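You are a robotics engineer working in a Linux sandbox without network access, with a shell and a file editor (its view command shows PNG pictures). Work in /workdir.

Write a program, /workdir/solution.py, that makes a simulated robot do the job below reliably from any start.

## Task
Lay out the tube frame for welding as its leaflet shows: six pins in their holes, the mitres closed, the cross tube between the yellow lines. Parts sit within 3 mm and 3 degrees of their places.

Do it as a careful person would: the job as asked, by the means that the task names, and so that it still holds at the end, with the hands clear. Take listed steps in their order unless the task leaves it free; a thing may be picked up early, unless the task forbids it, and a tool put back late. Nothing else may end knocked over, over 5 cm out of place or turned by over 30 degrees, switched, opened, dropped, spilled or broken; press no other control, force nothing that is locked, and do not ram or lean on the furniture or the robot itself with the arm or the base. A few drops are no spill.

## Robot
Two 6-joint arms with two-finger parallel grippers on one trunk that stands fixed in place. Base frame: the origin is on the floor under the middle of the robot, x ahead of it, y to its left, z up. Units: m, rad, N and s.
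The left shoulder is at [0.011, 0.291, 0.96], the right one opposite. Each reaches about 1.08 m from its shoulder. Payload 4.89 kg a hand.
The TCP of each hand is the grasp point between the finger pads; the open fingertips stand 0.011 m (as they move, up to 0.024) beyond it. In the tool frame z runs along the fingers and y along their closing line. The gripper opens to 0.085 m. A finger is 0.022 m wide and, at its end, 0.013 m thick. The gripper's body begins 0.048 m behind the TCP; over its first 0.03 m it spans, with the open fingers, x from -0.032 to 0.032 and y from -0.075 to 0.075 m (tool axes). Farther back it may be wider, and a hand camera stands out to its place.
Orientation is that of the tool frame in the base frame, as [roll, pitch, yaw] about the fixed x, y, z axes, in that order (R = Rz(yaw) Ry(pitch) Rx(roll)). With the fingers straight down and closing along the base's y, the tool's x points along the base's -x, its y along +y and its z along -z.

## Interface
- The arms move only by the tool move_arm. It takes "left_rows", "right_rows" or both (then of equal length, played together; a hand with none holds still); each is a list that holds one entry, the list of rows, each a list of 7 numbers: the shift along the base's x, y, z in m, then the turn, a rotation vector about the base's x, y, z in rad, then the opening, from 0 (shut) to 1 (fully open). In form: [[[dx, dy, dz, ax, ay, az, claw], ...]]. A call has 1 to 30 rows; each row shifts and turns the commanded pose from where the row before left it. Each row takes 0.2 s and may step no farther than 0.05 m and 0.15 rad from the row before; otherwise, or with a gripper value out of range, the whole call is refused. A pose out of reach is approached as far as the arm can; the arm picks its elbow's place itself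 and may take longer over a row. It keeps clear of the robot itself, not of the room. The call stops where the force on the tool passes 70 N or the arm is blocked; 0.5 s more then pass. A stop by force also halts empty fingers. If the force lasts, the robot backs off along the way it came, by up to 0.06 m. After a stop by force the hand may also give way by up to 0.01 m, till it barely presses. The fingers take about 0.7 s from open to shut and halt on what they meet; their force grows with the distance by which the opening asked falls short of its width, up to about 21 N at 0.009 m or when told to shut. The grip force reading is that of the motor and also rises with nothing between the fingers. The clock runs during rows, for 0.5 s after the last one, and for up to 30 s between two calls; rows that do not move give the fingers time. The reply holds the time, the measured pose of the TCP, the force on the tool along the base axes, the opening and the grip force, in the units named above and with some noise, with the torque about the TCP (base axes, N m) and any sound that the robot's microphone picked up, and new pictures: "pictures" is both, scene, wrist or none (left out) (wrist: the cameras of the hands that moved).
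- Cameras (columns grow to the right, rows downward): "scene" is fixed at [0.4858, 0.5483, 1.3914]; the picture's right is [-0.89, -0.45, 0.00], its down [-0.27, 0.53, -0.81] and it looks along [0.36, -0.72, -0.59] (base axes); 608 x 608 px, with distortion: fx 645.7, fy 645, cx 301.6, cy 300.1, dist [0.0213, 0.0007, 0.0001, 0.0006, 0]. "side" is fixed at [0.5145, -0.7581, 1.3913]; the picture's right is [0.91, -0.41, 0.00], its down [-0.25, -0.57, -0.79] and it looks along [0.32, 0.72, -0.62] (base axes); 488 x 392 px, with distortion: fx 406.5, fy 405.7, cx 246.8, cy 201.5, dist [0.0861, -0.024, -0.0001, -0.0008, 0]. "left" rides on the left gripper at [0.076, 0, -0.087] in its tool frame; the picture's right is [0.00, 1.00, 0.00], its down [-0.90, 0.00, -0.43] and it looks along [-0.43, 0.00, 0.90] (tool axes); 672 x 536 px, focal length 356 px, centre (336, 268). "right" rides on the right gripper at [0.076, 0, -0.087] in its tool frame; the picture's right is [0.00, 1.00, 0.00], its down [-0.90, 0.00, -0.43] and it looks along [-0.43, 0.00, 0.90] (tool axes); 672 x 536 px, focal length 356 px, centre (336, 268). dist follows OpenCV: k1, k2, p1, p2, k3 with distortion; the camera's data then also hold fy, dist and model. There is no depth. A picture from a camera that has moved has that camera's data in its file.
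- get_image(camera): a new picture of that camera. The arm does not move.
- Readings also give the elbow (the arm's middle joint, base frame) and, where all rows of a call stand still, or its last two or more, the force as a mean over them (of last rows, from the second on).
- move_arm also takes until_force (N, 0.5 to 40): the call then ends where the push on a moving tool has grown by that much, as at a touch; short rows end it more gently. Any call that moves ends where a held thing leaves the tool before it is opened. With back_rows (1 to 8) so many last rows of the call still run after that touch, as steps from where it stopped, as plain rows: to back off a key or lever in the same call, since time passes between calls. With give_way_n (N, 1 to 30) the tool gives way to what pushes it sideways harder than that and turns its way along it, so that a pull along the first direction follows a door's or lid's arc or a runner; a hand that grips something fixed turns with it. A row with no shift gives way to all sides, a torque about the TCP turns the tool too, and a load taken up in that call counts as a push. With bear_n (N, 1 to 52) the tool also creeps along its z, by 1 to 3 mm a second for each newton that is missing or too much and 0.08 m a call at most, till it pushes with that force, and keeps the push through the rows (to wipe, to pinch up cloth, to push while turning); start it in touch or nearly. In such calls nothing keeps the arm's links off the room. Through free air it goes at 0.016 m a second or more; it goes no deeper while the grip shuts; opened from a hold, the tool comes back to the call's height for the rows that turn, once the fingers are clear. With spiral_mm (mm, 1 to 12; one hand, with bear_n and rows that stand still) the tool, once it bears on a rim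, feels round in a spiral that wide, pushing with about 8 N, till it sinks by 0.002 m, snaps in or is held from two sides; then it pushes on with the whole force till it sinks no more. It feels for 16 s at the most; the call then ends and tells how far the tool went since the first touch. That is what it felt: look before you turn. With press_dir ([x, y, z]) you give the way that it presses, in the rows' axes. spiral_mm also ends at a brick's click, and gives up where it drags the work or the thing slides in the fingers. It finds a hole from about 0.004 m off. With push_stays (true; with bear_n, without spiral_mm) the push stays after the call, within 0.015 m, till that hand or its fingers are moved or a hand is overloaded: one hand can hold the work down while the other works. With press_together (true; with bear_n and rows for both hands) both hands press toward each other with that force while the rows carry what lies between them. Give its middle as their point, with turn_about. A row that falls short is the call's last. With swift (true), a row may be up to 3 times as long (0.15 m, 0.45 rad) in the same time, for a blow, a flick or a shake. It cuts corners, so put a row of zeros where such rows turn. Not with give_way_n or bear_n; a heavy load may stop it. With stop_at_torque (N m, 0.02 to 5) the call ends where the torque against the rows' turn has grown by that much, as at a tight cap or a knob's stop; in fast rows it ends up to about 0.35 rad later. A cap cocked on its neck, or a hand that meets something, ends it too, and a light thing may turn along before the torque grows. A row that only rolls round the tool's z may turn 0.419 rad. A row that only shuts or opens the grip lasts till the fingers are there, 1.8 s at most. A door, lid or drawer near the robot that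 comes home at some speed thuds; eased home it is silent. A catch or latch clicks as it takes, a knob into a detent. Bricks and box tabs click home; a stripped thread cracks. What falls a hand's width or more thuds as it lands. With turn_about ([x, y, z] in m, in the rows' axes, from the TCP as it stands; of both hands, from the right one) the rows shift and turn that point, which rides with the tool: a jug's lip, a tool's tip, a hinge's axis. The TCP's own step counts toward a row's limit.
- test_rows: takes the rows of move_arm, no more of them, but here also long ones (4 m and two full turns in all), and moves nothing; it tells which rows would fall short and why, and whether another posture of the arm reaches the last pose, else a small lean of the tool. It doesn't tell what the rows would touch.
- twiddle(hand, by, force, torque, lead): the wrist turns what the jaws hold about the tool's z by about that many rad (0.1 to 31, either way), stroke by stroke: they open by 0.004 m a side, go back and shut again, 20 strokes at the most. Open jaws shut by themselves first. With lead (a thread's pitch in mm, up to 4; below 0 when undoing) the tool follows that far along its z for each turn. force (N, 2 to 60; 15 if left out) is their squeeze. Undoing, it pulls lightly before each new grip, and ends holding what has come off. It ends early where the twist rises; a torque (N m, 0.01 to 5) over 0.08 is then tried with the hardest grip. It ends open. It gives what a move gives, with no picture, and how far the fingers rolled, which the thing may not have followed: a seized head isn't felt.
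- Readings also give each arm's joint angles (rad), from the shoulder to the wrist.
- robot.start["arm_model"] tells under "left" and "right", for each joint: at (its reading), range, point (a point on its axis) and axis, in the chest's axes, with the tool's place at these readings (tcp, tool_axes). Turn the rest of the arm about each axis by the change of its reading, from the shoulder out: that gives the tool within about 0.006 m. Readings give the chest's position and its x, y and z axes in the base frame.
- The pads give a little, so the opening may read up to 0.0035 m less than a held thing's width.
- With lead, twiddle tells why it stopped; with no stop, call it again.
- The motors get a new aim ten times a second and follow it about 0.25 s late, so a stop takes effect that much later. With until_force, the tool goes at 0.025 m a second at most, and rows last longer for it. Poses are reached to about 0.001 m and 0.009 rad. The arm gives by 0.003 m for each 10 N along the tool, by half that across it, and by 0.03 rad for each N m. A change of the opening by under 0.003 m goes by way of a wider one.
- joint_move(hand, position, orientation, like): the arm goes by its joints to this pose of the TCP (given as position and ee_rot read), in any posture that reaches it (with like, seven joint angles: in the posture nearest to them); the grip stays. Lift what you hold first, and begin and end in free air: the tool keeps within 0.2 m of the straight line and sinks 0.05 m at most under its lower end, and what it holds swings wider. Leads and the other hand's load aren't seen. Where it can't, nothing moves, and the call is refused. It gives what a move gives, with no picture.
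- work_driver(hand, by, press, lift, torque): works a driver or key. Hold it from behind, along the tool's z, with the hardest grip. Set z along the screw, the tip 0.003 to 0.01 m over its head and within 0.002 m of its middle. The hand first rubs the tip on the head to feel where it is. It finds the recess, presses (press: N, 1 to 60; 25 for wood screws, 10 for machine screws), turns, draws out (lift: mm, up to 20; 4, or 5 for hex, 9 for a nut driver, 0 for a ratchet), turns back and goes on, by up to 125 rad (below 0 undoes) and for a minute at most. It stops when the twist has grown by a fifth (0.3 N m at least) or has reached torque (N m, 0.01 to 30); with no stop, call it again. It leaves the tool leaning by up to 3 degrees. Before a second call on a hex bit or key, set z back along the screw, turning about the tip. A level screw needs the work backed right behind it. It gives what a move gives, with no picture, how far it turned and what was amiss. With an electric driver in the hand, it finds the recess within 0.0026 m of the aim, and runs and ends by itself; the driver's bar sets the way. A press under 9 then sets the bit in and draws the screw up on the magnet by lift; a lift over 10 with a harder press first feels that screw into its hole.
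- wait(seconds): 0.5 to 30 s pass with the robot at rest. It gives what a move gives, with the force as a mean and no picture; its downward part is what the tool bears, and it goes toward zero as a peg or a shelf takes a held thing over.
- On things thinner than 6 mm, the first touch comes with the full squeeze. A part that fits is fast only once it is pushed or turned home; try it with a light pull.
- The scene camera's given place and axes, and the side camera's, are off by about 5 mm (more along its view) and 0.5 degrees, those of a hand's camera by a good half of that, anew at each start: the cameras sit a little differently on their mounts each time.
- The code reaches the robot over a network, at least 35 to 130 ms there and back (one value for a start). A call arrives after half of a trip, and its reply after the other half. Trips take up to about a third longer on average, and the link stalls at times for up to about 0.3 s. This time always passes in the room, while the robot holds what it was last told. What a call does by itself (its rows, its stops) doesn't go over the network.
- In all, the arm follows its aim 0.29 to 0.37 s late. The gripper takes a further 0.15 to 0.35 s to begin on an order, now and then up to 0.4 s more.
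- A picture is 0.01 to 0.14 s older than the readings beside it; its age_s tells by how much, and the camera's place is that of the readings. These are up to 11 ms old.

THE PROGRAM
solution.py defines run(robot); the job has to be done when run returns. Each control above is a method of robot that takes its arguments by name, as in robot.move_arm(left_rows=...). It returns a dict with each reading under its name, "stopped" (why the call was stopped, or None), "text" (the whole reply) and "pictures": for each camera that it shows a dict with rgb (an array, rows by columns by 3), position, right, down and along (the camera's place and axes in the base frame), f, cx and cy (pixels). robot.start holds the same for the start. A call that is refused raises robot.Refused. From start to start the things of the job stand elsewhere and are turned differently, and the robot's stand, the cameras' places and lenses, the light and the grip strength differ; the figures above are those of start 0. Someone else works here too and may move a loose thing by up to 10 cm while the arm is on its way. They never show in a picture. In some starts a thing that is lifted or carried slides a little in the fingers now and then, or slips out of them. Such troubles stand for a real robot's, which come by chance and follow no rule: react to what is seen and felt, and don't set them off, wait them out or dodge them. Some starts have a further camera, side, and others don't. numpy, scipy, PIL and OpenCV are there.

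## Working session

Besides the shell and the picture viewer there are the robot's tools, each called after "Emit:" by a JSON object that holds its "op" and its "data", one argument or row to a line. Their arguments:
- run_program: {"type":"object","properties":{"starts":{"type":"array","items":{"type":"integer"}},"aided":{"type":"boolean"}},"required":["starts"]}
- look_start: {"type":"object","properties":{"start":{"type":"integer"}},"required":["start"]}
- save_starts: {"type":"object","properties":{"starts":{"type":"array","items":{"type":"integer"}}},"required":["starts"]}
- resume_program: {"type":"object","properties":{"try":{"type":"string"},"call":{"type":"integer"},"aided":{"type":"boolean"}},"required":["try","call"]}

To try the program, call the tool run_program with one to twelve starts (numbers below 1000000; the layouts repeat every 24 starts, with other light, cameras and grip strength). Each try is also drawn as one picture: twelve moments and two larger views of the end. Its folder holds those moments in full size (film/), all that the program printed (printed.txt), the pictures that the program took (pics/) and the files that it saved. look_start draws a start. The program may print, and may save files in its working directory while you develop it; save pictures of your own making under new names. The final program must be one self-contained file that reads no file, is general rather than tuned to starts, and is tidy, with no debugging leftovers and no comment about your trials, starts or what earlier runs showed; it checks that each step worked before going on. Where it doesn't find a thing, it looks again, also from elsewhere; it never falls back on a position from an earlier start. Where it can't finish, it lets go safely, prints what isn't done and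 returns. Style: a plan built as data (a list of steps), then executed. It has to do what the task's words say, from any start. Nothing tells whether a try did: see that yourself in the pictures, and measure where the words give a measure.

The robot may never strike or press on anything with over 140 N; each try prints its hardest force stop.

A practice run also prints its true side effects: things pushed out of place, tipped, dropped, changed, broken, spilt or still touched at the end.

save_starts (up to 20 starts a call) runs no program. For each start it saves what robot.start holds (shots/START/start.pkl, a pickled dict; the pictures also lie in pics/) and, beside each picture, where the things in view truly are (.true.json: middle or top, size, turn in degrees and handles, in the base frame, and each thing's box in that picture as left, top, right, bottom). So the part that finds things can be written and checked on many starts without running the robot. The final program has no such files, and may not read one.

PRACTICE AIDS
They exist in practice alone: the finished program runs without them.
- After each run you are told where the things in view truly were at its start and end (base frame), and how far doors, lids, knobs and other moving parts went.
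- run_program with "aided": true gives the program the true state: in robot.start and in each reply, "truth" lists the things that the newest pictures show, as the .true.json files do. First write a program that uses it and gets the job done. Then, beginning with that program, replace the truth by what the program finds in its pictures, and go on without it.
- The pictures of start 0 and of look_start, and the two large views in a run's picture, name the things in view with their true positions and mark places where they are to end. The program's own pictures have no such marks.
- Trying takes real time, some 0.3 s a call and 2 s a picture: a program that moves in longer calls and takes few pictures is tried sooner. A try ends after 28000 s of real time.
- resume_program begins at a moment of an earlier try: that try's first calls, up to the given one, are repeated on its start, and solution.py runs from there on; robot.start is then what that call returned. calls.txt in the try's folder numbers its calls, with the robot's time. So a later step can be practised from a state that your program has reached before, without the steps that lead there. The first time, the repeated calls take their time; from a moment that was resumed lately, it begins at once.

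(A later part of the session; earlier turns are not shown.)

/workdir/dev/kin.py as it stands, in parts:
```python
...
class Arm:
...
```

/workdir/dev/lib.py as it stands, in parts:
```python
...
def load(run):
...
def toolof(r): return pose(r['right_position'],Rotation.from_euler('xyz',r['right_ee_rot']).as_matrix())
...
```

```bash
cd /workdir; cat > dev/t12.py <<'E'
from lib import *
st,L=load(sys.argv[1]); a,b=int(sys.argv[2]),int(sys.argv[3])
es=[e for e in L if 'right_position' in e and e['name']=='move_arm' and 'right_rows' in e['args']]
cum=np.array(st['right_position'])
for e in es:
    rows=np.array(e['args']['right_rows'][0]); cum=cum+rows[:,:3].sum(0); T=toolof(e)
    if a<=e['n']<=b: print(e['n'],e['where'][-1][:7],len(rows),(rows[:,:3].sum(0)*1000).round(1),'aim before',(e['aim'][:3,3]*1000).round(1),'tool',(T[:3,3]*1000).round(1),'err',((T[:3,3]-cum)*1000).round(1),(e['stopped'] or '')[:16],(e['stopped'] or '')[-75:])
E
python3 dev/t12.py 010_start3 140 175
```

```text
140 travel: 30 [ -24.1 -388.1   -0.1] aim before [787.9 185.  876.5] tool [ 763.3 -203.5  876.2] err [ -1.9  -2.8 104.2]  
141 travel: 4 [ -0.5   0.5 -72.9] aim before [ 763.6 -203.2  876.4] tool [ 763.4 -201.8  802.1] err [ -1.3  -1.6 103.1]  
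142 feel_to 3 [  0.   -0.6 -34.6] aim before [ 763.2 -202.4  803. ] tool [ 764.2 -203.   767.8] err [ -0.5  -2.2 103.4]  
143 set_jaw 5 [0. 0. 0.] aim before [ 763.2 -203.   768.4] tool [ 764.1 -203.   767.8] err [ -0.6  -2.2 103.4]  
144 travel: 5 [  0.   0. 108.] aim before [ 763.2 -203.   768.4] tool [ 761.4 -205.3  876.1] err [ -3.3  -4.5 103.7]  
145 travel: 30 [ 22.6 188.6 -24.5] aim before [ 762.7 -203.7  876.3] tool [783.1 -12.1 853.1] err [ -4.2   0.  105.2]  
146 travel: 1 [0. 0. 0.] aim before [ 762.7 -203.7  876.3] tool [783.2 -12.2 853.1] err [ -4.1  -0.1 105.2]  
147 travel: 3 [ 0.4 -1.6  0. ] aim before [784.6 -14.2 852.2] tool [782.6 -14.1 853.6] err [ -5.   -0.4 105.7]  
148 feel_to 3 [  0.7  -0.5 -47.3] aim before [784.3 -15.3 852.6] tool [784.3 -17.3 809.8] err [ -4.   -3.1 109.2] stopped in row 3 the commanded pose now lies on the row's line, as far along as the tool got
149 put:804 4 [0.3 0.8 0. ] aim before [784.9 -15.7 809.8] tool [784.5 -16.6 809.9] err [ -4.2  -3.2 109.3]  
150 put:804 4 [0. 0. 0.] aim before [785.2 -15.  809.8] tool [783.8 -16.4 810. ] err [ -4.9  -3.  109.4]  
151 put:804 4 [0. 0. 0.] aim before [785.2 -15.  809.8] tool [784.  -16.4 809.9] err [ -4.7  -3.  109.3]  
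152 put:804 4 [0. 0. 0.] aim before [785.2 -15.  809.8] tool [784.2 -16.4 809.8] err [ -4.5  -3.  109.2]  
153 put:804 4 [0. 0. 0.] aim before [785.2 -15.  809.8] tool [784.  -17.3 810.6] err [ -4.7  -3.9 110. ]  
154 put:804 4 [0. 0. 0.] aim before [785.2 -15.  809.8] tool [784.4 -16.2 810. ] err [ -4.3  -2.8 109.4]  
155 put:804 4 [0. 0. 0.] aim before [785.2 -15.  809.8] tool [784.6 -16.2 809.8] err [ -4.1  -2.8 109.2]  
156 set_jaw 5 [0. 0. 0.] aim before [785.2 -15.  809.8] tool [784.6 -16.3 809.8] err [ -4.1  -2.9 109.2]  
157 travel: 4 [ 0.   0.  66.6] aim before [785.2 -15.  809.8] tool [784.9 -18.3 877.1] err [ -3.8  -4.9 109.9]  
158 travel: 9 [  28.2 -254.3   -0.2] aim before [785.1 -16.  876.6] tool [ 810.3 -273.1  876.6] err [ -6.6  -5.4 109.6]  
159 travel: 4 [  0.8   0.6 -73. ] aim before [ 812.4 -271.1  876.5] tool [ 813.6 -273.6  806.4] err [ -4.1  -6.5 112.4]  
160 feel_to 3 [ -0.3   1.1 -35.9] aim before [ 813.3 -271.4  804.3] tool [ 813.  -272.7  769.6] err [ -4.4  -6.7 111.5]  
161 set_jaw 5 [0. 0. 0.] aim before [ 813.1 -270.3  768.4] tool [ 812.9 -272.6  769.8] err [ -4.5  -6.6 111.7]  
162 travel: 5 [  0.   0. 108.] aim before [ 813.1 -270.3  768.4] tool [ 810.6 -270.7  877. ] err [ -6.8  -4.7 110.9]  
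163 travel: 13 [-26.2 355.5 -22.8] aim before [ 812.3 -270.4  876.6] tool [786.3  85.9 853.2] err [ -4.9  -3.6 109.9]  
164 travel: 3 [-2.  -0.1  0. ] aim before [786.2  85.3 853.6] tool [783.4  86.6 852.8] err [ -5.8  -2.8 109.5]  
165 feel_to 3 [  0.2  -0.4 -47. ] aim before [783.9  85.6 853.4] tool [785.   88.2 811. ] err [ -4.4  -0.8 114.8] stopped in row 3 the commanded pose now lies on the row's line, as far along as the tool got
166 put:804 4 [ 0.9 -0.  -0. ] aim before [784.2  85.3 811. ] tool [786.2  88.9 811. ] err [ -4.2  -0.1 114.8]  
167 put:804 4 [0. 0. 0.] aim before [785.1  85.2 811. ] tool [786.   88.  811.2] err [ -4.4  -1.  115. ]  
168 put:804 4 [0. 0. 0.] aim before [785.1  85.2 811. ] tool [784.8  88.3 811.1] err [ -5.6  -0.7 114.9]  
169 put:804 4 [0. 0. 0.] aim before [785.1  85.2 811. ] tool [785.9  88.8 810.9] err [ -4.5  -0.2 114.7]  
170 put:804 4 [0. 0. 0.] aim before [785.1  85.2 811. ] tool [784.8  88.  810.8] err [ -5.6  -1.  114.6]  
171 put:804 4 [0. 0. 0.] aim before [785.1  85.2 811. ] tool [785.9  88.8 810.8] err [ -4.5  -0.2 114.6]  
172 put:804 4 [0. 0. 0.] aim before [785.1  85.2 811. ] tool [786.   88.7 810.8] err [ -4.4  -0.3 114.6]  
173 set_jaw 5 [0. 0. 0.] aim before [785.1  85.2 811. ] tool [786.   88.7 810.8] err [ -4.4  -0.3 114.6]  
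174 travel: 4 [ 0.   0.  65.4] aim before [785.1  85.2 811. ] tool [789.5  87.4 873.5] err [ -0.9  -1.6 111.9]  
175 travel: 5 [-51.8   8.2  94.9] aim before [786.4  85.9 875.6] tool [733.7  97.  969.1] err [ -4.8  -0.2 112.5]  
```

```bash
cd /workdir; cat > dev/t13.py <<'E'
from lib import *
import kin
for run in sys.argv[1:]:
    st,L=load(run); arm=kin.Arm(st,'right')
    es=[e for e in L if 'right_position' in e and e['name']=='move_arm' and 'right_rows' in e['args']]
    D=[]
    for p,e in zip(es,es[1:]):
        rows=np.array(e['args']['right_rows'][0]); prow=np.array(p['args']['right_rows'][0])
        if e['stopped'] or p['stopped'] or np.abs(rows[-2:,:6]).max()>0 or np.abs(prow[-2:,:6]).max()>0 or len(rows)<2: continue
        if 'put:' in e['where'][-1] or 'put:' in p['where'][-1]: continue
        s=rows[:,:3].sum(0); d=np.array(e['right_position'])-p['right_position']-s
        D.append(np.r_[s,d,np.abs(rows[:,3:6]).sum()]*1000)
    D=np.array(D); n=np.linalg.norm(D[:,:3],axis=1); s=run[5:]
    for lo,hi in ((0.8,4),(4,15),(15,50),(50,120),(120,999)):
        m=(n>lo)&(n<=hi)
        s+=f' | {m.sum()} '+(str(np.sqrt((D[m,3:6]**2).mean(0)).round(1)) if m.any() else '')
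    up=(D[:,2]>30)&(np.linalg.norm(D[:,:2],axis=1)<5); dn=(D[:,2]<-30)&(np.linalg.norm(D[:,:2],axis=1)<5)
    print(s,'up',D[up,3:6].mean(0).round(1),'down',D[dn,3:6].mean(0).round(1))
E
python3 dev/t13.py runs/008_start* runs/010_start*
```

```text
008_start0 | 18 [0.5 0.5 0.4] | 7 [0.5 0.7 0.4] | 6 [0.8 0.5 1. ] | 35 [0.9 0.9 1.3] | 25 [1.4 1.1 1.8] up [ 0.3 -0.1  0.2] down [-0.5  0.3 -0.1]
008_start15 | 30 [0.6 0.6 0.5] | 8 [0.5 0.7 0.7] | 8 [0.6 0.9 2.3] | 36 [1.8 1.2 1.9] | 25 [1.5 2.  1.6] up [-0.3  0.  -0.7] down [0.4 0.3 0.5]
008_start9 | 22 [0.4 0.7 0.4] | 2 [0.2 0.5 0.4] | 5 [0.7 1.1 2.8] | 33 [1.  0.9 1.3] | 35 [1.1 1.3 1.7] up [-0.1 -0.1 -0.1] down [0.2 0.2 0.1]
010_start1 | 5 [0.4 0.4 0.6] | 0  | 18 [0.8 0.9 1.6] | 32 [0.8 0.9 1.5] | 22 [1.5 1.2 1. ] up [ 0.  -0.3 -0.4] down [0.  0.  0.3]
010_start2 | 3 [0.4 0.6 0.5] | 0  | 19 [0.8 1.  1.7] | 34 [0.9 1.1 1.4] | 27 [1.7 1.3 1.3] up [-0.1 -0.3 -0.4] down [-0.1  0.1  0.5]
010_start3 | 6 [0.9 0.9 0.6] | 1 [1.6 0.6 1.6] | 19 [1.2 1.1 1. ] | 35 [1.7 1.6 1.4] | 25 [1.8 1.5 1.9] up [-0.1  0.1 -0.3] down [ 0.1 -0.3 -0.2]
010_start4 | 5 [0.6 0.5 0.4] | 0  | 20 [0.8 1.  1.9] | 31 [0.9 1.1 1.8] | 25 [1.1 1.3 1.4] up [-0.1  0.2 -0.4] down [-0.1 -0.   0.4]
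010_start5 | 9 [0.9 0.5 0.6] | 0  | 21 [1.4 1.8 2.2] | 30 [1.6 1.5 1.9] | 21 [2.7 2.2 1.6] up [ 0.1 -0.1 -0.5] down [ 0.2 -0.3  0.7]
010_start6 | 7 [0.4 0.5 0.5] | 0  | 22 [1.  0.7 2.7] | 33 [1.  1.1 2.3] | 26 [1.6 1.6 1.4] up [-0.1 -0.  -1.5] down [ 0.1 -0.   1. ]
010_start7 | 8 [0.5 0.8 0.5] | 0  | 20 [1.1 0.9 2.5] | 32 [1.8 1.  2.6] | 26 [1.8 2.2 2. ] up [-0.1  0.2 -1.1] down [0.  0.2 0.5]
010_start8 | 11 [0.9 0.8 0.6] | 0  | 19 [1.3 1.  1.4] | 31 [1.7 1.3 1.6] | 35 [2.1 2.  1.9] up [-0.1  0.1 -0.1] down [ 0.2 -0.1  0.1]
```

```bash
cd /workdir; cat > dev/moves.py <<'E'
from lib import *
# loose things that changed place between pictures without being held
for run in sys.argv[1:]:
    st,L=load(run); known=[dict(t) for t in st['truth']]; last=None
    for e in L:
        if 'note' in e and 'error' in e and e['note'] in('pick','put'): print(run[5:],'  after',last,e['error'])
        if 'n' in e: last=e['n']
        if 'truth' not in e or not e.get('pictures'): continue
        T=toolof(e)
        for t in e['truth']:
            c=np.array(t['centre'])
            if c[2]>0.775 or (e['right_opening']<0.028 and np.linalg.norm(c-T[:3,3])<0.05): continue
            k=[x for x in known if x['name']==t['name']]
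            if not k: known.append(dict(t)); continue
            x=min(k,key=lambda x:np.linalg.norm(c-x['centre']))
            if np.linalg.norm(c-x['centre'])>0.01 and t['name']!='new roll' and t['name']!='leaflet': print(run[5:],e['n'],t['name'],x['centre'],x['yaw'],'->',t['centre'],t['yaw'],t['tilt'],'tool',T[:3,3]); known.append(dict(t))
E
python3 dev/moves.py runs/008_start* runs/010_start*; python3 dev/log.py 010_start8 20 36 | cut -c1-200
```

```text
008_start0   after 101 Failed('none was found')
008_start0   after 105 Failed('none was found')
008_start15   after 113 Failed('the fingers met something on their way down')
008_start15 114 long mitred tube [0.724, -0.12, 0.75] -174.0 -> [0.816, -0.124, 0.75] -173.0 0 tool [ 0.6466 -0.2595  1.031 ]
008_start9   after 101 Failed('it left the fingers')
008_start9   after 105 Failed('none was found')
008_start9   after 108 Failed('none was found')
008_start9   after 111 Failed('none was found')
010_start2 138 cross tube [0.736, -0.283, 0.75] -12.0 -> [0.78, -0.204, 0.75] -21.0 0 tool [ 0.7362 -0.2834  0.8047]
010_start2   after 139 Failed('it was no longer there')
010_start6 99 short mitred tube [0.764, -0.326, 0.75] -1.0 -> [0.733, -0.385, 0.75] -8.0 0 tool [ 0.7634 -0.325   0.805 ]
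010_start6   after 100 Failed('it was no longer there')
010_start7   after 77 Failed('the fingers met something on their way down')
010_start8 26 locating pin [0.97, -0.141, 0.77] -98.0 -> [0.94, -0.031, 0.753] -23.0 90 tool [0.8799 0.0971 0.8758]
010_start8   after 26 Failed('it left the fingers')
010_start8   after 71 Failed('none was found')
010_start8   after 77 Failed('none was found')
20 78s g/put/travel [887.6 160.8 877.5] y10 F[-0.1 -0.2 0.2] o37.5 PIC
   # refit  -> pin[886.3 159.2 811.8]h10.0/t0.0(0.83)  
   # put pin[-0.8 0.4 0.1]h0.0/t145.0(0.57) B5 -> None  
   # lay pin B5 -> None  
21 81s g/pick/travel [967.0 -143.8 878.0] y-10 F[0.0 -0.5 0.1] o37.5 PIC
   # refit  -> pin[969.7 -141.2 795.8]h0.0/t0.0(0.69)  
22 82s g/pick/travel [972.0 -141.9 829.9] y-10 F[0.2 0.4 -0.2] o37.5 PIC
   # refit  -> pin[969.9 -141.4 795.8]h0.0/t0.0(0.72)  
23 85s g/pick/feel_to [970.4 -139.8 795.7] y-10 F[0.0 -0.1 -0.1] o37.5
24 87s g/pick/set_jaws [970.4 -140.0 795.8] y-10 F[0.1 -0.3 0.2] o25.8 PIC <pin [-0 0 -26] y-98 t0>
   # in_hand  -> pin[-0.2 0.4 -0.1]h-0.0/t145.0(0.64)  
25 89s g/pick/travel [969.4 -143.9 878.3] y-10 F[-0.2 -0.1 -1.4] o25.8 PIC <pin [-0 -0 -26] y-98 t0>
   # pick  -> pin[-0.2 0.4 -0.1]h-0.0/t145.0(0.64)  
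26 91s g/put/travel [879.9 97.1 875.8] y11 F[0.1 -1.9 -1.0] o0.0 STOP stopped in row 9 : the held thing left the tool; the command PIC
   # in_hand  -> Failed('it left the fingers')  
   # put pin[-0.2 0.4 -0.1]h-0.0/t145.0(0.64) A4 -> Failed('it left the fingers')  
27 95s survey/look/travel [638.1 -254.1 1100.7] y-18 F[-0.5 -0.3 0.3] o85.2 PIC
28 106s survey/look/travel [852.3 -150.8 926.8] y-15 F[1.0 0.2 0.0] o84.9 PIC
29 116s survey/look/travel [856.5 -309.3 928.5] y-25 F[-0.0 -0.1 0.1] o85.0 PIC
30 125s survey/look/travel [632.2 -6.4 1100.6] y-10 F[-0.7 0.5 0.2] o85.0 PIC
31 137s survey/look/travel [689.3 -213.7 1102.4] y180 F[-0.3 -0.1 0.2] o84.6 PIC
   # survey  -> None pin[931.2 -408.2 795.8]h0.0/t0.0(1.00) pin[953.9 -248.5 795.8]h0.0/t0.0(0.64) pin[938.4 -354.0 795.8]h0.0/t0.0(0.72) pin[945.4 -300.8 795.8]h0.0/t0.0(0.64) cross[786.2 -238.3 749.
32 153s g/pick/travel [931.5 -407.5 875.4] y80 F[0.3 -0.5 -0.5] o37.8 PIC
   # refit  -> pin[931.3 -408.0 795.8]h0.0/t0.0(0.92)  
33 155s g/pick/travel [931.5 -408.5 829.0] y80 F[0.0 -0.4 -0.2] o37.8 PIC
   # refit  -> pin[931.0 -408.1 795.8]h0.0/t0.0(0.92)  
34 157s g/pick/feel_to [928.9 -407.6 795.2] y80 F[-0.3 0.1 -0.2] o37.8
35 160s g/pick/set_jaws [929.1 -407.7 795.6] y80 F[1.0 -0.4 0.8] o25.6 PIC <pin [-0 -0 -26] y-98 t0>
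   # in_hand  -> pin[0.3 -0.5 -0.1]h-0.0/t145.0(0.82)  
36 161s g/pick/travel [933.6 -408.4 876.3] y80 F[0.0 0.0 -1.2] o25.6 PIC <pin [-1 0 -25] y-98 t0>
   # pick  -> pin[0.3 -0.5 -0.1]h-0.0/t145.0(0.82)  
```

```bash
cd /workdir && ls && wc -l src/* dev/* 2>/dev/null; cat dev/build.sh; cat dev/debug.py
```

```text
__pycache__
dev
pics
runs
shots
solution.py
src
start0
     162 src/1_head.py
     304 src/2_vision.py
     102 src/3_arm.py
     267 src/4_job.py
      11 dev/NOTES.md
    7270 dev/a.png
    9102 dev/b.png
       4 dev/build.sh
      57 dev/cal.py
       3 dev/cal007.pkl
       4 dev/cal008.pkl
      41 dev/debug.py
      31 dev/expbase.py
      41 dev/kin.py
      37 dev/lib.py
      24 dev/log.py
   22631 dev/m0.png
   22206 dev/m1.png
   23600 dev/m2.png
      14 dev/mont.py
      16 dev/moves.py
      10 dev/show.py
      15 dev/slides.py
       7 dev/t1.py
       7 dev/t10.py
      16 dev/t11.py
       7 dev/t12.py
      18 dev/t13.py
      11 dev/t2.py
      16 dev/t3.py
       8 dev/t4.py
       9 dev/t5.py
      23 dev/t6.py
      16 dev/t7.py
      15 dev/t8.py
      10 dev/t9.py
       6 dev/v1.py
       7 dev/v2.py
   86128 total
#!/bin/bash
cd /workdir; cat src/*.py > solution.py
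[ "$1" = final ] || cat dev/debug.py >> solution.py
python3 -m py_compile solution.py && wc -l solution.py


# ================= development logging (not part of the program) =================
import pickle as _pickle, sys as _sys, traceback as _tb
_run, _LOG, _JOB = run, [], []
class _Spy:
    def __init__(s, robot): s.r=robot; s.start=robot.start; s.Refused=robot.Refused; s.n=0
    def __getattr__(s, name):
        def call(**k):
            r=getattr(s.r,name)(**k); s.n+=1
            st=[f for f in _tb.extract_stack()[:-1] if f.name not in ('play','run','<module>','call')]
            e={a:b for a,b in r.items() if a not in('pictures',) and not a.startswith(('left_','chest'))}
            e['pictures']={c:{a:b for a,b in p.items() if a!='rgb'} for c,p in r.get('pictures',{}).items()}
            e.update(n=s.n,name=name,args=k,where=[f'{f.name}:{f.lineno}' for f in st[-4:]])
            if _JOB: e.update(aim=_JOB[0].hand.aim.copy())
            _LOG.append(e); return r
        return call
def _note(tag,**k): _LOG.append(dict(note=tag,**k))
def _wrap(cls,name):
    f=getattr(cls,name)
    def g(self,*a,**k):
        try: out=f(self,*a,**k)
        except Exception as ex:
            _note(name,args=[_plain(x) for x in a],error=repr(ex)); raise
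        _note(name,args=[_plain(x) for x in a],out=_plain(out),plate=self.plate,fix=self.fix,loose=_plain(self.loose) if name in('survey','search') else None); return out
    setattr(cls,name,g)
def _plain(x):
    if isinstance(x,Part): return dict(vars(x))
    if isinstance(x,View): return 'view'
    if isinstance(x,(list,tuple)): return [_plain(y) for y in x]
    return x
for _n in ('locate_plate','survey','search','plate_in','refit','pick','in_hand','put','lay','inspect'):
    if hasattr(Job,_n): _wrap(Job,_n)
_init=Job.__init__
def _i(self,robot): _init(self,robot); _JOB[:]=[self]
Job.__init__=_i
def run(robot):
    try: _run(_Spy(robot))
    finally:
        st={a:b for a,b in robot.start.items() if a!='pictures'}
        _pickle.dump([st]+_LOG,open('log.pkl','wb'))
```

```bash
cd /workdir && cat src/1_head.py src/2_vision.py
```

```text
"""Lay out the tube frame on the fixture plate with the right hand and its camera."""
import itertools

import cv2
import numpy as np
from scipy import ndimage
from scipy.optimize import least_squares
from scipy.spatial.transform import Rotation

# The leaflet's steps, in its order: (kind of part, where it goes).
PLAN = [
    ("pin", "B5"), ("pin", "A4"), ("pin", "E5"), ("pin", "B1"), ("pin", "F2"), ("pin", "E1"),
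    ("long", "row 5"), ("long", "row 1"), ("short", "column A"), ("short", "column F"),
    ("cross", "yellow lines"),
]

# Middle (x, y) and turn of each tube on the plate; its x runs from row 1 to 5, its y from F to A.
SLOTS = {
    "row 5": (0.0763, 0.0, 90), "row 1": (-0.0763, 0.0, -90),
    "column A": (0.0, 0.1003, 180), "column F": (0.0, -0.1003, 0),
    "yellow lines": (0.0, 0.0, 0),
}

# Sizes of the fixture and the parts.
PITCH, HOLE_RADIUS = 0.05, 0.008
PLATE_SIZE = np.array([0.26, 0.31, 0.042])
BLOCK_HEIGHT = 0.026
PIN_RADIUS, PIN_HEAD, PIN_SHANK = 0.013, 0.030, 0.022
TUBE_SIDE, TUBE_BEVEL = 0.020, 0.0003
TUBE_LENGTH = {"long": 0.221, "short": 0.171, "cross": 0.131}
HOLES = {column + str(row + 1): np.array([(row - 2) * PITCH, (2.5 - i) * PITCH, 0.0])
         for i, column in enumerate("ABCDEF") for row in range(5)}

# The hand, in the tool frame: its camera, the line of sight above the fingers, and boxes round what is behind them.
JAW_SPAN, JAW_PLAY = 0.085, 0.012
CAMERA = np.array([[0, -0.9024, -0.4309, 0.076], [1, 0, 0, 0], [0, -0.4309, 0.9024, -0.087], [0, 0, 0, 1]])
SIGHT = np.array([-0.36, 0.0, 0.93])
HAND_BOXES = [
    ((-0.038, -0.038, -0.170), (0.038, 0.038, -0.090)),
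    ((-0.057, -0.018, -0.125), (-0.030, 0.018, -0.083)),
    ((0.060, -0.013, -0.118), (0.098, 0.013, -0.083)),
]

# Places of the hand from which to look for the plate.
LOOKOUTS = [(0.72, 0.03, 1.0), (0.68, -0.2, 1.05), (0.6, 0.15, 1.05), (0.55, 0.0, 1.1)]

# Views: the point looked at (x, y from the plate's middle), the camera's height over it, the hand's yaw and lean.
CALIBRATION_VIEWS = [
    (0.0, 0.0, 0.20, 180, -5), (0.0, -0.04, 0.21, 90, 25), (0.0, 0.03, 0.20, 90, -10), (-0.02, -0.03, 0.21, 270, 5),
    (0.03, 0.06, 0.21, 355, 28), (0.0, 0.0, 0.32, 355, 25), (-0.06, -0.11, 0.21, 355, 25),
]
SURVEY_VIEWS = [
    (-0.09, -0.36, 0.47, 342, 25), (0.13, -0.25, 0.30, 345, 28), (0.13, -0.42, 0.30, 335, 28),
    (-0.09, -0.10, 0.47, 350, 25), (0.0, -0.30, 0.45, 180, 0),
]

UP = np.array([0.0, 0.0, 1.0])
DEG = np.pi / 180


# ---------------------------------------------------------------- geometry

def pose(place=(0, 0, 0), turn=(0, 0, 0)):
    """A 4 x 4 pose from a place and a rotation vector or matrix."""
    turn = np.asarray(turn, float)
    out = np.eye(4)
    out[:3, :3] = turn if turn.ndim == 2 else cv2.Rodrigues(turn)[0]
    out[:3, 3] = place
    return out


def inverse(frame):
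    return pose(-frame[:3, :3].T @ frame[:3, 3], frame[:3, :3].T)


def apply(frame, points):
    return np.asarray(points) @ frame[:3, :3].T + frame[:3, 3]


def shifted(frame, shift):
    return pose(shift) @ frame


def raised(frame, height):
    return shifted(frame, UP * max(height - frame[2, 3], 0))


def unit(vector):
    return vector / (np.linalg.norm(vector) + 1e-12)


def turn_between(start, end):
    """The rotation vector, in base axes, that takes one pose's axes to another's."""
    return Rotation.from_matrix(end[:3, :3] @ start[:3, :3].T).as_rotvec()


def swing_between(start, end):
    """The shortest rotation vector that takes one direction to another."""
    axis = np.cross(start, end)
    return unit(axis) * np.arctan2(np.linalg.norm(axis), np.dot(start, end))


def heading(vector):
    return np.arctan2(vector[1], vector[0])


def attitude(yaw, lean):
    """Tool axes with the camera on the side `yaw` and the fingers leaning toward that side."""
    side = np.array([np.cos(yaw), np.sin(yaw), 0.0])
    x = side * np.cos(lean) + UP * np.sin(lean)
    z = side * np.sin(lean) - UP * np.cos(lean)
    return np.column_stack([x, np.cross(z, x), z])


def ring(count):
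    angles = np.arange(count) * 2 * np.pi / count
    return np.column_stack([np.cos(angles), np.sin(angles), np.zeros(count)])


def gripper_boxes(opening):
    """The hand as boxes (low corner, high corner) in the tool frame."""
    half = opening / 2
    tip = 0.024 - 0.013 * (opening / JAW_SPAN) ** 2.5
    one_side = [
        ((-0.011, half, tip - 0.041), (0.011, half + 0.013, tip)),
        ((-0.014, half + 0.002, tip - 0.058), (0.014, half + 0.033, tip - 0.041)),
        ((-0.020, min(half, 0.010) + 0.3 * max(half - 0.010, 0), -0.070), (0.020, half + 0.016, tip - 0.036)),
        ((-0.015, 0.045, -0.095), (0.015, 0.075, tip - 0.059)),
    ]
    other_side = [((lo[0], -hi[1], lo[2]), (hi[0], -lo[1], hi[2])) for lo, hi in one_side]
    palm = ((-0.018, -0.030, -0.090), (0.018, 0.030, -0.048))
    return np.array(one_side + other_side + [palm])


def box_points(box, counts=(2, 2, 2)):
    axes = [np.linspace(lo, hi, n) for lo, hi, n in zip(box[0], box[1], counts)]
    return np.stack(np.meshgrid(*axes), -1).reshape(-1, 3)


class Part:
    """A pin (origin on its top, z up its axis) or a tube (origin in its middle, x along it, long side at -y)."""

    def __init__(self, kind, frame, score=0.0):
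        self.kind, self.frame, self.score = kind, frame, score

    @property
    def place(self):
        return self.frame[:3, 3]

    @property
    def width(self):
        return 2 * PIN_RADIUS if self.kind == "pin" else TUBE_SIDE

    @property
    def box(self):
        """The pose of the middle and half the size of the box round it."""
        if self.kind == "pin":
            length = PIN_HEAD + PIN_SHANK
            return self.frame @ pose(-UP * length / 2), np.array([PIN_RADIUS, PIN_RADIUS, length / 2])
        return self.frame, np.array([TUBE_LENGTH[self.kind], TUBE_SIDE, TUBE_SIDE]) / 2


# ---------------------------------------------------------------- vision

class View:
    """A picture from the hand at `tool`. `fix` corrects the camera's place, axes, focal length and centre."""

    def __init__(self, picture, tool, opening, fix):
        self.picture, self.tool, self.opening = picture, tool, opening
        self.rgb = picture["rgb"].astype(np.float32)
        self.correct(fix)
        self.open = np.ones(self.rgb.shape[:2], np.float32)
        for box in gripper_boxes(opening):
            corners = self.pixels(apply(tool, box_points(box)))
            cv2.fillConvexPoly(self.open, cv2.convexHull(corners.round().astype(np.int32)), 0)
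        self.open = cv2.erode(self.open, np.ones((5, 5)), borderValue=0)
        self.tone = np.sqrt(self.rgb + 8)
        soft = cv2.GaussianBlur(self.tone, (0, 0), 1.0)
        self.slopes = [cv2.Sobel(soft, -1, dx, 1 - dx, scale=1 / 8) for dx in (1, 0)]

    def correct(self, fix):
        self.frame = self.tool @ CAMERA @ pose(fix[:3], fix[3:6])
        self.eye = self.frame[:3, 3]
        self.focal = self.picture["f"] * (1 + fix[6])
        self.centre = np.array([self.picture["cx"], self.picture["cy"]]) + fix[7:9]
        return self

    def pixels(self, points):
        local = (points - self.eye) @ self.frame[:3, :3]
        return local[..., :2] / np.maximum(local[..., 2:], 1e-3) * self.focal + self.centre

    def points(self, pixels, level):
        """Where the rays of these pixels meet the given height."""
        flat = (np.asarray(pixels, float) - self.centre) / self.focal
        rays = np.concatenate([flat, np.ones_like(flat[..., :1])], -1) @ self.frame[:3, :3].T
        return self.eye + rays * (level - self.eye[2]) / np.minimum(rays[..., 2:], -0.05)

    @staticmethod
    def read(image, pixels, mode=cv2.INTER_LINEAR):
        grid = pixels.reshape(-1, pixels.shape[-2], 2).astype(np.float32)
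        return cv2.remap(image, grid, None, mode).reshape(pixels.shape[:-1] + image.shape[2:])

    def colours(self, points):
        return self.read(self.rgb, self.pixels(points), cv2.INTER_CUBIC)

    def sees(self, points):
        return self.read(self.open, self.pixels(points)) > 0.99

    def across(self, points, tangents):
        """The pixels of edge points, and the edges' unit normals in the picture."""
        pixels = self.pixels(points)
        along = self.pixels(points + 1e-4 * tangents) - pixels
        along /= np.linalg.norm(along, axis=-1, keepdims=True) + 1e-12
        return pixels, along[..., ::-1] * [1, -1]

    def edge_strength(self, points, tangents):
        """From 0 to 1: how clearly an edge runs through each point along its tangent."""
        pixels, normals = self.across(points, tangents)
        gx, gy = (self.read(slope, pixels) for slope in self.slopes)
        step = np.linalg.norm(gx * normals[..., :1] + gy * normals[..., 1:], axis=-1)
        askew = np.linalg.norm(gx * normals[..., 1:] - gy * normals[..., :1], axis=-1)
        step = np.maximum(step - askew, 0)
        return step / (step + 0.25)


def level_grid(low, high, level, step):
    xs, ys = np.arange(low[0], high[0], step), np.arange(low[1], high[1], step)
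    return np.stack(np.broadcast_arrays(xs[:, None], ys[None, :], level), -1)


def is_brass(rgb):
    red, green, blue = np.moveaxis(rgb, -1, 0)
    return (red - blue > 0.42 * red + 6) & (red > 0.92 * green)


def is_green(rgb):
    return rgb[..., 1] > 1.09 * rgb[..., 0] + 3


def peak(values):
    """The place of each row's highest value, finer than a whole step, and that value."""
    rows = np.arange(len(values))
    index = values[:, 1:-1].argmax(1) + 1
    before, top, after = (values[rows, index + k] for k in (-1, 0, 1))
    shift = 0.5 * (before - after) / np.minimum(before - 2 * top + after, -1e-9)
    return index + np.clip(shift, -1, 1), np.where(top >= np.maximum(before, after), top, 0)


def fit_circle(view, frame, radius, reach, sign):
    """The circle near `frame`'s origin, in its plane, at which the red rises (sign 1) or falls outward.

    Gives its middle, its radius and the share of its rim that was found, or None."""
    spokes, step = ring(36), 1e-4
    radii = radius + np.arange(-reach, reach, step)
    points = apply(frame, spokes[:, None] * radii[:, None])
    slope = sign * ndimage.gaussian_filter1d(view.colours(points)[..., 0], 3, axis=1, order=1)
    index, height = peak(slope)
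    rim = spokes * (radii[0] + index * step)[:, None]
    seen = view.sees(apply(frame, rim))
    rim = rim[(height > 0.25) & seen, :2]
    if len(rim) < 14:
        return None
    fit = least_squares(lambda x: np.linalg.norm(rim - x[:2], axis=1) - x[2], [0, 0, radius],
                        loss="cauchy", f_scale=2e-4, x_scale=1e-3)
    return apply(frame, [fit.x[0], fit.x[1], 0]), fit.x[2], (np.abs(fit.fun) < 4e-4).sum() / max(seen.sum(), 28)


def find_plate(view):
    """The plate's pose (origin in the middle of its top) from its grid of holes, or None."""
    step, holes = 0.002, np.array(list(HOLES.values()))
    best, best_score = None, 0.42
    for level in np.arange(0.72, 0.85, 0.01):
        grid = level_grid((0.4, -0.7), (1.2, 0.7), level, step)
        red = np.log(view.colours(grid)[..., 0].clip(0) + 12)
        around = cv2.morphologyEx(red, cv2.MORPH_CLOSE, np.ones((13, 13)))
        dark = cv2.GaussianBlur(np.minimum(around - red, 1.0), (0, 0), 1.5)
        dark -= cv2.GaussianBlur(dark, (0, 0), 8)
        padded = np.pad(dark, 90)
        for yaw in np.arange(-45, 45, 2) * DEG:
            cells = (apply(pose(turn=UP * yaw), holes)[:, :2] / step).round().astype(int) + 90
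            score = sum(padded[i:i + dark.shape[0], j:j + dark.shape[1]] for i, j in cells) / len(cells)
            if score.max() > best_score:
                best_score = score.max()
                best = pose(grid[np.unravel_index(score.argmax(), score.shape)], UP * yaw)
    return best


def hole_pixels(view, plate, reach):
    """The holes whose rims show clearly: their places on the plate and in the picture."""
    places, pixels = [], []
    for hole in HOLES.values():
        found = fit_circle(view, plate @ pose(hole), HOLE_RADIUS, reach, 1)
        if found and found[2] > 0.8 and abs(found[1] - HOLE_RADIUS) < 7e-4:
            places.append(hole)
            pixels.append(view.pixels(found[0]))
    return np.reshape(places, (-1, 3)), np.reshape(pixels, (-1, 2))


def calibrate(views, plate, fix):
    """Fit the plate's pose and the hand camera's correction to the holes in several views.

    Gives both, the number of holes used and the typical miss in pixels."""
    spread = np.array([0.004] * 3 + [0.006] * 3 + [0.006, 1.5, 1.5])
    for reach in (0.006, 0.003, 0.0015):
        seen = [hole_pixels(view.correct(fix), plate, reach) for view in views]

        def misses(x):
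            frame = pose(x[:3], UP * x[3])
            rows = [(view.correct(x[4:]).pixels(apply(frame, places)) - pixels).ravel()
                    for view, (places, pixels) in zip(views, seen)]
            return np.concatenate(rows + [0.4 * x[4:] / spread])

        fit = least_squares(misses, np.r_[plate[:3, 3], heading(plate[:, 0]), fix],
                            loss="soft_l1", f_scale=0.3, x_scale="jac")
        plate, fix = pose(fit.x[:3], UP * fit.x[3]), fit.x[4:]
    return plate, fix, sum(len(places) for places, _ in seen), np.median(np.abs(fit.fun))


def fit_pin(view, frame):
    """The pin whose top is near `frame`, or None."""
    for reach in (0.006, 0.003):
        found = fit_circle(view, frame, PIN_RADIUS - 0.001, reach, -1)
        if found is None:
            return None
        frame = pose(found[0], frame[:3, :3])
    rim = apply(frame, ring(24)[:, None] * np.array([0.010, 0.0115, 0.0125])[:, None])
    brass = is_brass(view.colours(rim)).any(1).mean()
    if found[2] < 0.5 or brass < 0.4 or not 0.0108 < found[1] < 0.0137:
        return None
    pin = Part("pin", frame, found[2])
    pin.radius = found[1]
    return pin


def find_pins(view, level):
    """The upright pins with their tops at this height."""
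    scale = view.focal / (view.eye[2] - level)
    brass = is_brass(cv2.GaussianBlur(view.rgb, (0, 0), 1)).astype(np.uint8)
    brass = ndimage.binary_fill_holes(cv2.morphologyEx(brass, cv2.MORPH_CLOSE, np.ones((7, 7))))
    bright = cv2.GaussianBlur(view.rgb[..., 0] * brass * view.open, (0, 0), 0.007 * scale)
    tops = (bright == ndimage.maximum_filter(bright, int(0.025 * scale))) & (bright > 50)
    pins = []
    for row, column in np.argwhere(tops):
        pin = fit_pin(view, pose(view.points([column, row], level)))
        if pin and all(np.linalg.norm(pin.place - other.place) > 0.02 for other in pins):
            pins.append(pin)
    return pins


def tube_outline(kind, spacing):
    """Points round a tube's top face, with their tangents and the number of their edge (0, 2: sides; 1, 3: ends)."""
    half, top = TUBE_SIDE / 2 - TUBE_BEVEL, TUBE_SIDE / 2
    slant = 0 if kind == "cross" else 1
    middle = TUBE_LENGTH[kind] / 2 - slant * top - 1.6 * TUBE_BEVEL * np.hypot(1, slant)
    outer, inner = middle + slant * half, middle - slant * half
    corners = np.array([(-outer, -half, top), (outer, -half, top), (inner, half, top), (-inner, half, top)])
    points, tangents, edges = [], [], []
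    for edge, (start, end) in enumerate(zip(corners, np.roll(corners, -1, 0))):
        length = np.linalg.norm(end - start)
        steps = np.linspace(0.003, length - 0.003, max(int(length / spacing), 8))
        points.append(start + np.outer(steps / length, end - start))
        tangents.append(np.tile((end - start) / length, (len(steps), 1)))
        edges.append(np.full(len(steps), edge))
    return np.vstack(points), np.vstack(tangents), np.concatenate(edges)


def tube_edges(view, kind, frame, shifts):
    """For each shift of the tube: how clearly each of its four edges shows (nan if hidden), and how far its top is steel."""
    points, tangents, edges = tube_outline(kind, 0.010)
    top = apply(frame, points) + shifts[:, None]
    tangents = tangents @ frame[:3, :3].T
    strength = view.edge_strength(top, tangents)
    facing = (np.cross(tangents, frame[:3, 2]) * (view.eye - top)).sum(-1) > 0
    foot = view.edge_strength(top - TUBE_SIDE * frame[:3, 2], tangents)
    strength = np.where(facing, 0.65 * np.maximum(strength, foot) + 0.35 * np.minimum(strength, foot), strength)
    seen = view.sees(top)
    scores = []
    for edge in range(4):
        mine = seen & (edges == edge)
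        count = mine.sum(1)
        scores.append(np.where(count >= 4, (strength * mine).sum(1) / np.maximum(count, 1), np.nan))
    middle = apply(frame, points[edges == 2] * [1, 0, 1]) + shifts[:, None]
    colour, seen = view.colours(middle), view.sees(middle)
    steel = ~is_green(colour) & ~is_brass(colour) & (colour.max(-1) > 45)
    steel = steel * (1 - view.edge_strength(middle, frame[:3, 0]) ** 2)
    return np.column_stack(scores), (steel * seen).sum(1) / np.maximum(seen.sum(1), 1)


def tube_score(view, kind, frame, shifts=np.zeros((1, 3)), ends=2):
    """From 0 to 1: how well a tube at each shift matches, of which so many ends must be in sight."""
    edges, steel = tube_edges(view, kind, frame, shifts)
    enough = np.isfinite(edges[:, [0, 2]]).all(1) & (np.isfinite(edges[:, [1, 3]]).sum(1) >= ends)
    edges[~enough] = 0
    return steel * (np.nanmean(edges, 1) + np.nanmin(edges, 1)) / 2


def fit_tube(views, tube, free=(0, 1, 5), reaches=(4, 2.5, 1.5)):
    """Fit the top face's edges. `free` lists which of the shifts (0-2) and turns (3-5) in the tube's axes may change."""
    points, tangents, edges = tube_outline(tube.kind, 0.004)
    frame, free = tube.frame, list(free)

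    def moved(x):
        change = np.zeros(6)
        change[free] = x
        return frame @ pose(change[:3], change[3:])

    for reach in reaches:
        steps, found = np.arange(-reach - 1, reach + 1.01, 0.25), []
        for view in views:
            pixels, normals = view.across(apply(frame, points), tangents @ frame[:3, :3].T)
            profile = view.read(view.rgb, pixels[:, None] + steps[:, None] * normals[:, None], cv2.INTER_CUBIC)
            slope = np.linalg.norm(ndimage.gaussian_filter1d(profile, 2.5, axis=1, order=1), axis=-1)
            index, height = peak(slope * np.exp(-0.5 * (steps / (1.5 * reach)) ** 2))
            good = (height > 0.6) & view.sees(apply(frame, points))
            edge = pixels + (steps[0] + 0.25 * index)[:, None] * normals
            found.append((view, good, edge[good], normals[good]))

        def misses(x):
            there = apply(moved(x), points)
            rows = [((view.pixels(there[good]) - edge) * normals).sum(1) * np.where(edges[good] % 2, 1.5, 1)
                    for view, good, edge, normals in found]
            return np.concatenate(rows + [x * 20])

        fit = least_squares(misses, np.zeros(len(free)), loss="cauchy", f_scale=reach / 3, x_scale=1e-3)
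        frame = moved(fit.x)
    return Part(tube.kind, frame, np.mean([tube_score(view, tube.kind, frame, ends=1)[0] for view in views]))


def overlap(one, other):
    """Whether two tubes would take up the same room."""
    steps = np.linspace(-0.4, 0.4, 17)[:, None] * [TUBE_LENGTH[one.kind], 0, 0]
    local = np.abs(apply(inverse(other.frame) @ one.frame, steps))
    return (local < [TUBE_LENGTH[other.kind] / 2, 0.016, 0.05]).all(1).mean() > 0.35


def find_tubes(view, levels):
    """The tubes in full sight that lie flat with their tops at one of these heights."""
    detector = cv2.createLineSegmentDetector()
    lines = [detector.detect(image.clip(0, 255).astype(np.uint8))[0]
             for image in (view.rgb[..., 0], 128 + 3 * (view.rgb[..., 0] - view.rgb[..., 1]))]
    lines = np.vstack([found.reshape(-1, 2, 2) for found in lines if found is not None] or [np.zeros((0, 2, 2))])
    slides, guesses = np.arange(-0.10, 0.10, 0.0015)[:, None], []
    for level in levels:
        for start, end in view.points(lines, level):
            length = np.linalg.norm(end - start)
            if not 0.04 < length < 0.24:
                continue
            along = (end - start) / length
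            for side in np.cross(UP, along) * np.array([[1], [-1]]):
                middle = (start + end) / 2 + side * TUBE_SIDE / 2
                colour = view.colours(middle + np.outer([-0.01, 0, 0.01], along))
                if is_green(colour).any() or colour.max(-1).min() < 45:
                    continue
                for kind, flip in (("long", 0), ("long", 1), ("short", 0), ("short", 1), ("cross", 0)):
                    frame = pose(middle - UP * TUBE_SIDE / 2, UP * (heading(along) + flip * np.pi))
                    score = tube_score(view, kind, frame, slides * along)
                    if score.max() > 0.35:
                        guesses.append(Part(kind, shifted(frame, slides[score.argmax()] * along), score.max()))
    fitted = [fit_tube([view], guess) for guess in sorted(guesses, key=lambda tube: -tube.score)[:30]]
    tubes = []
    for tube in sorted(fitted, key=lambda tube: -tube.score):
        if tube.score > 0.62 and not any(overlap(tube, other) for other in tubes):
            tubes.append(tube)
    return tubes
```

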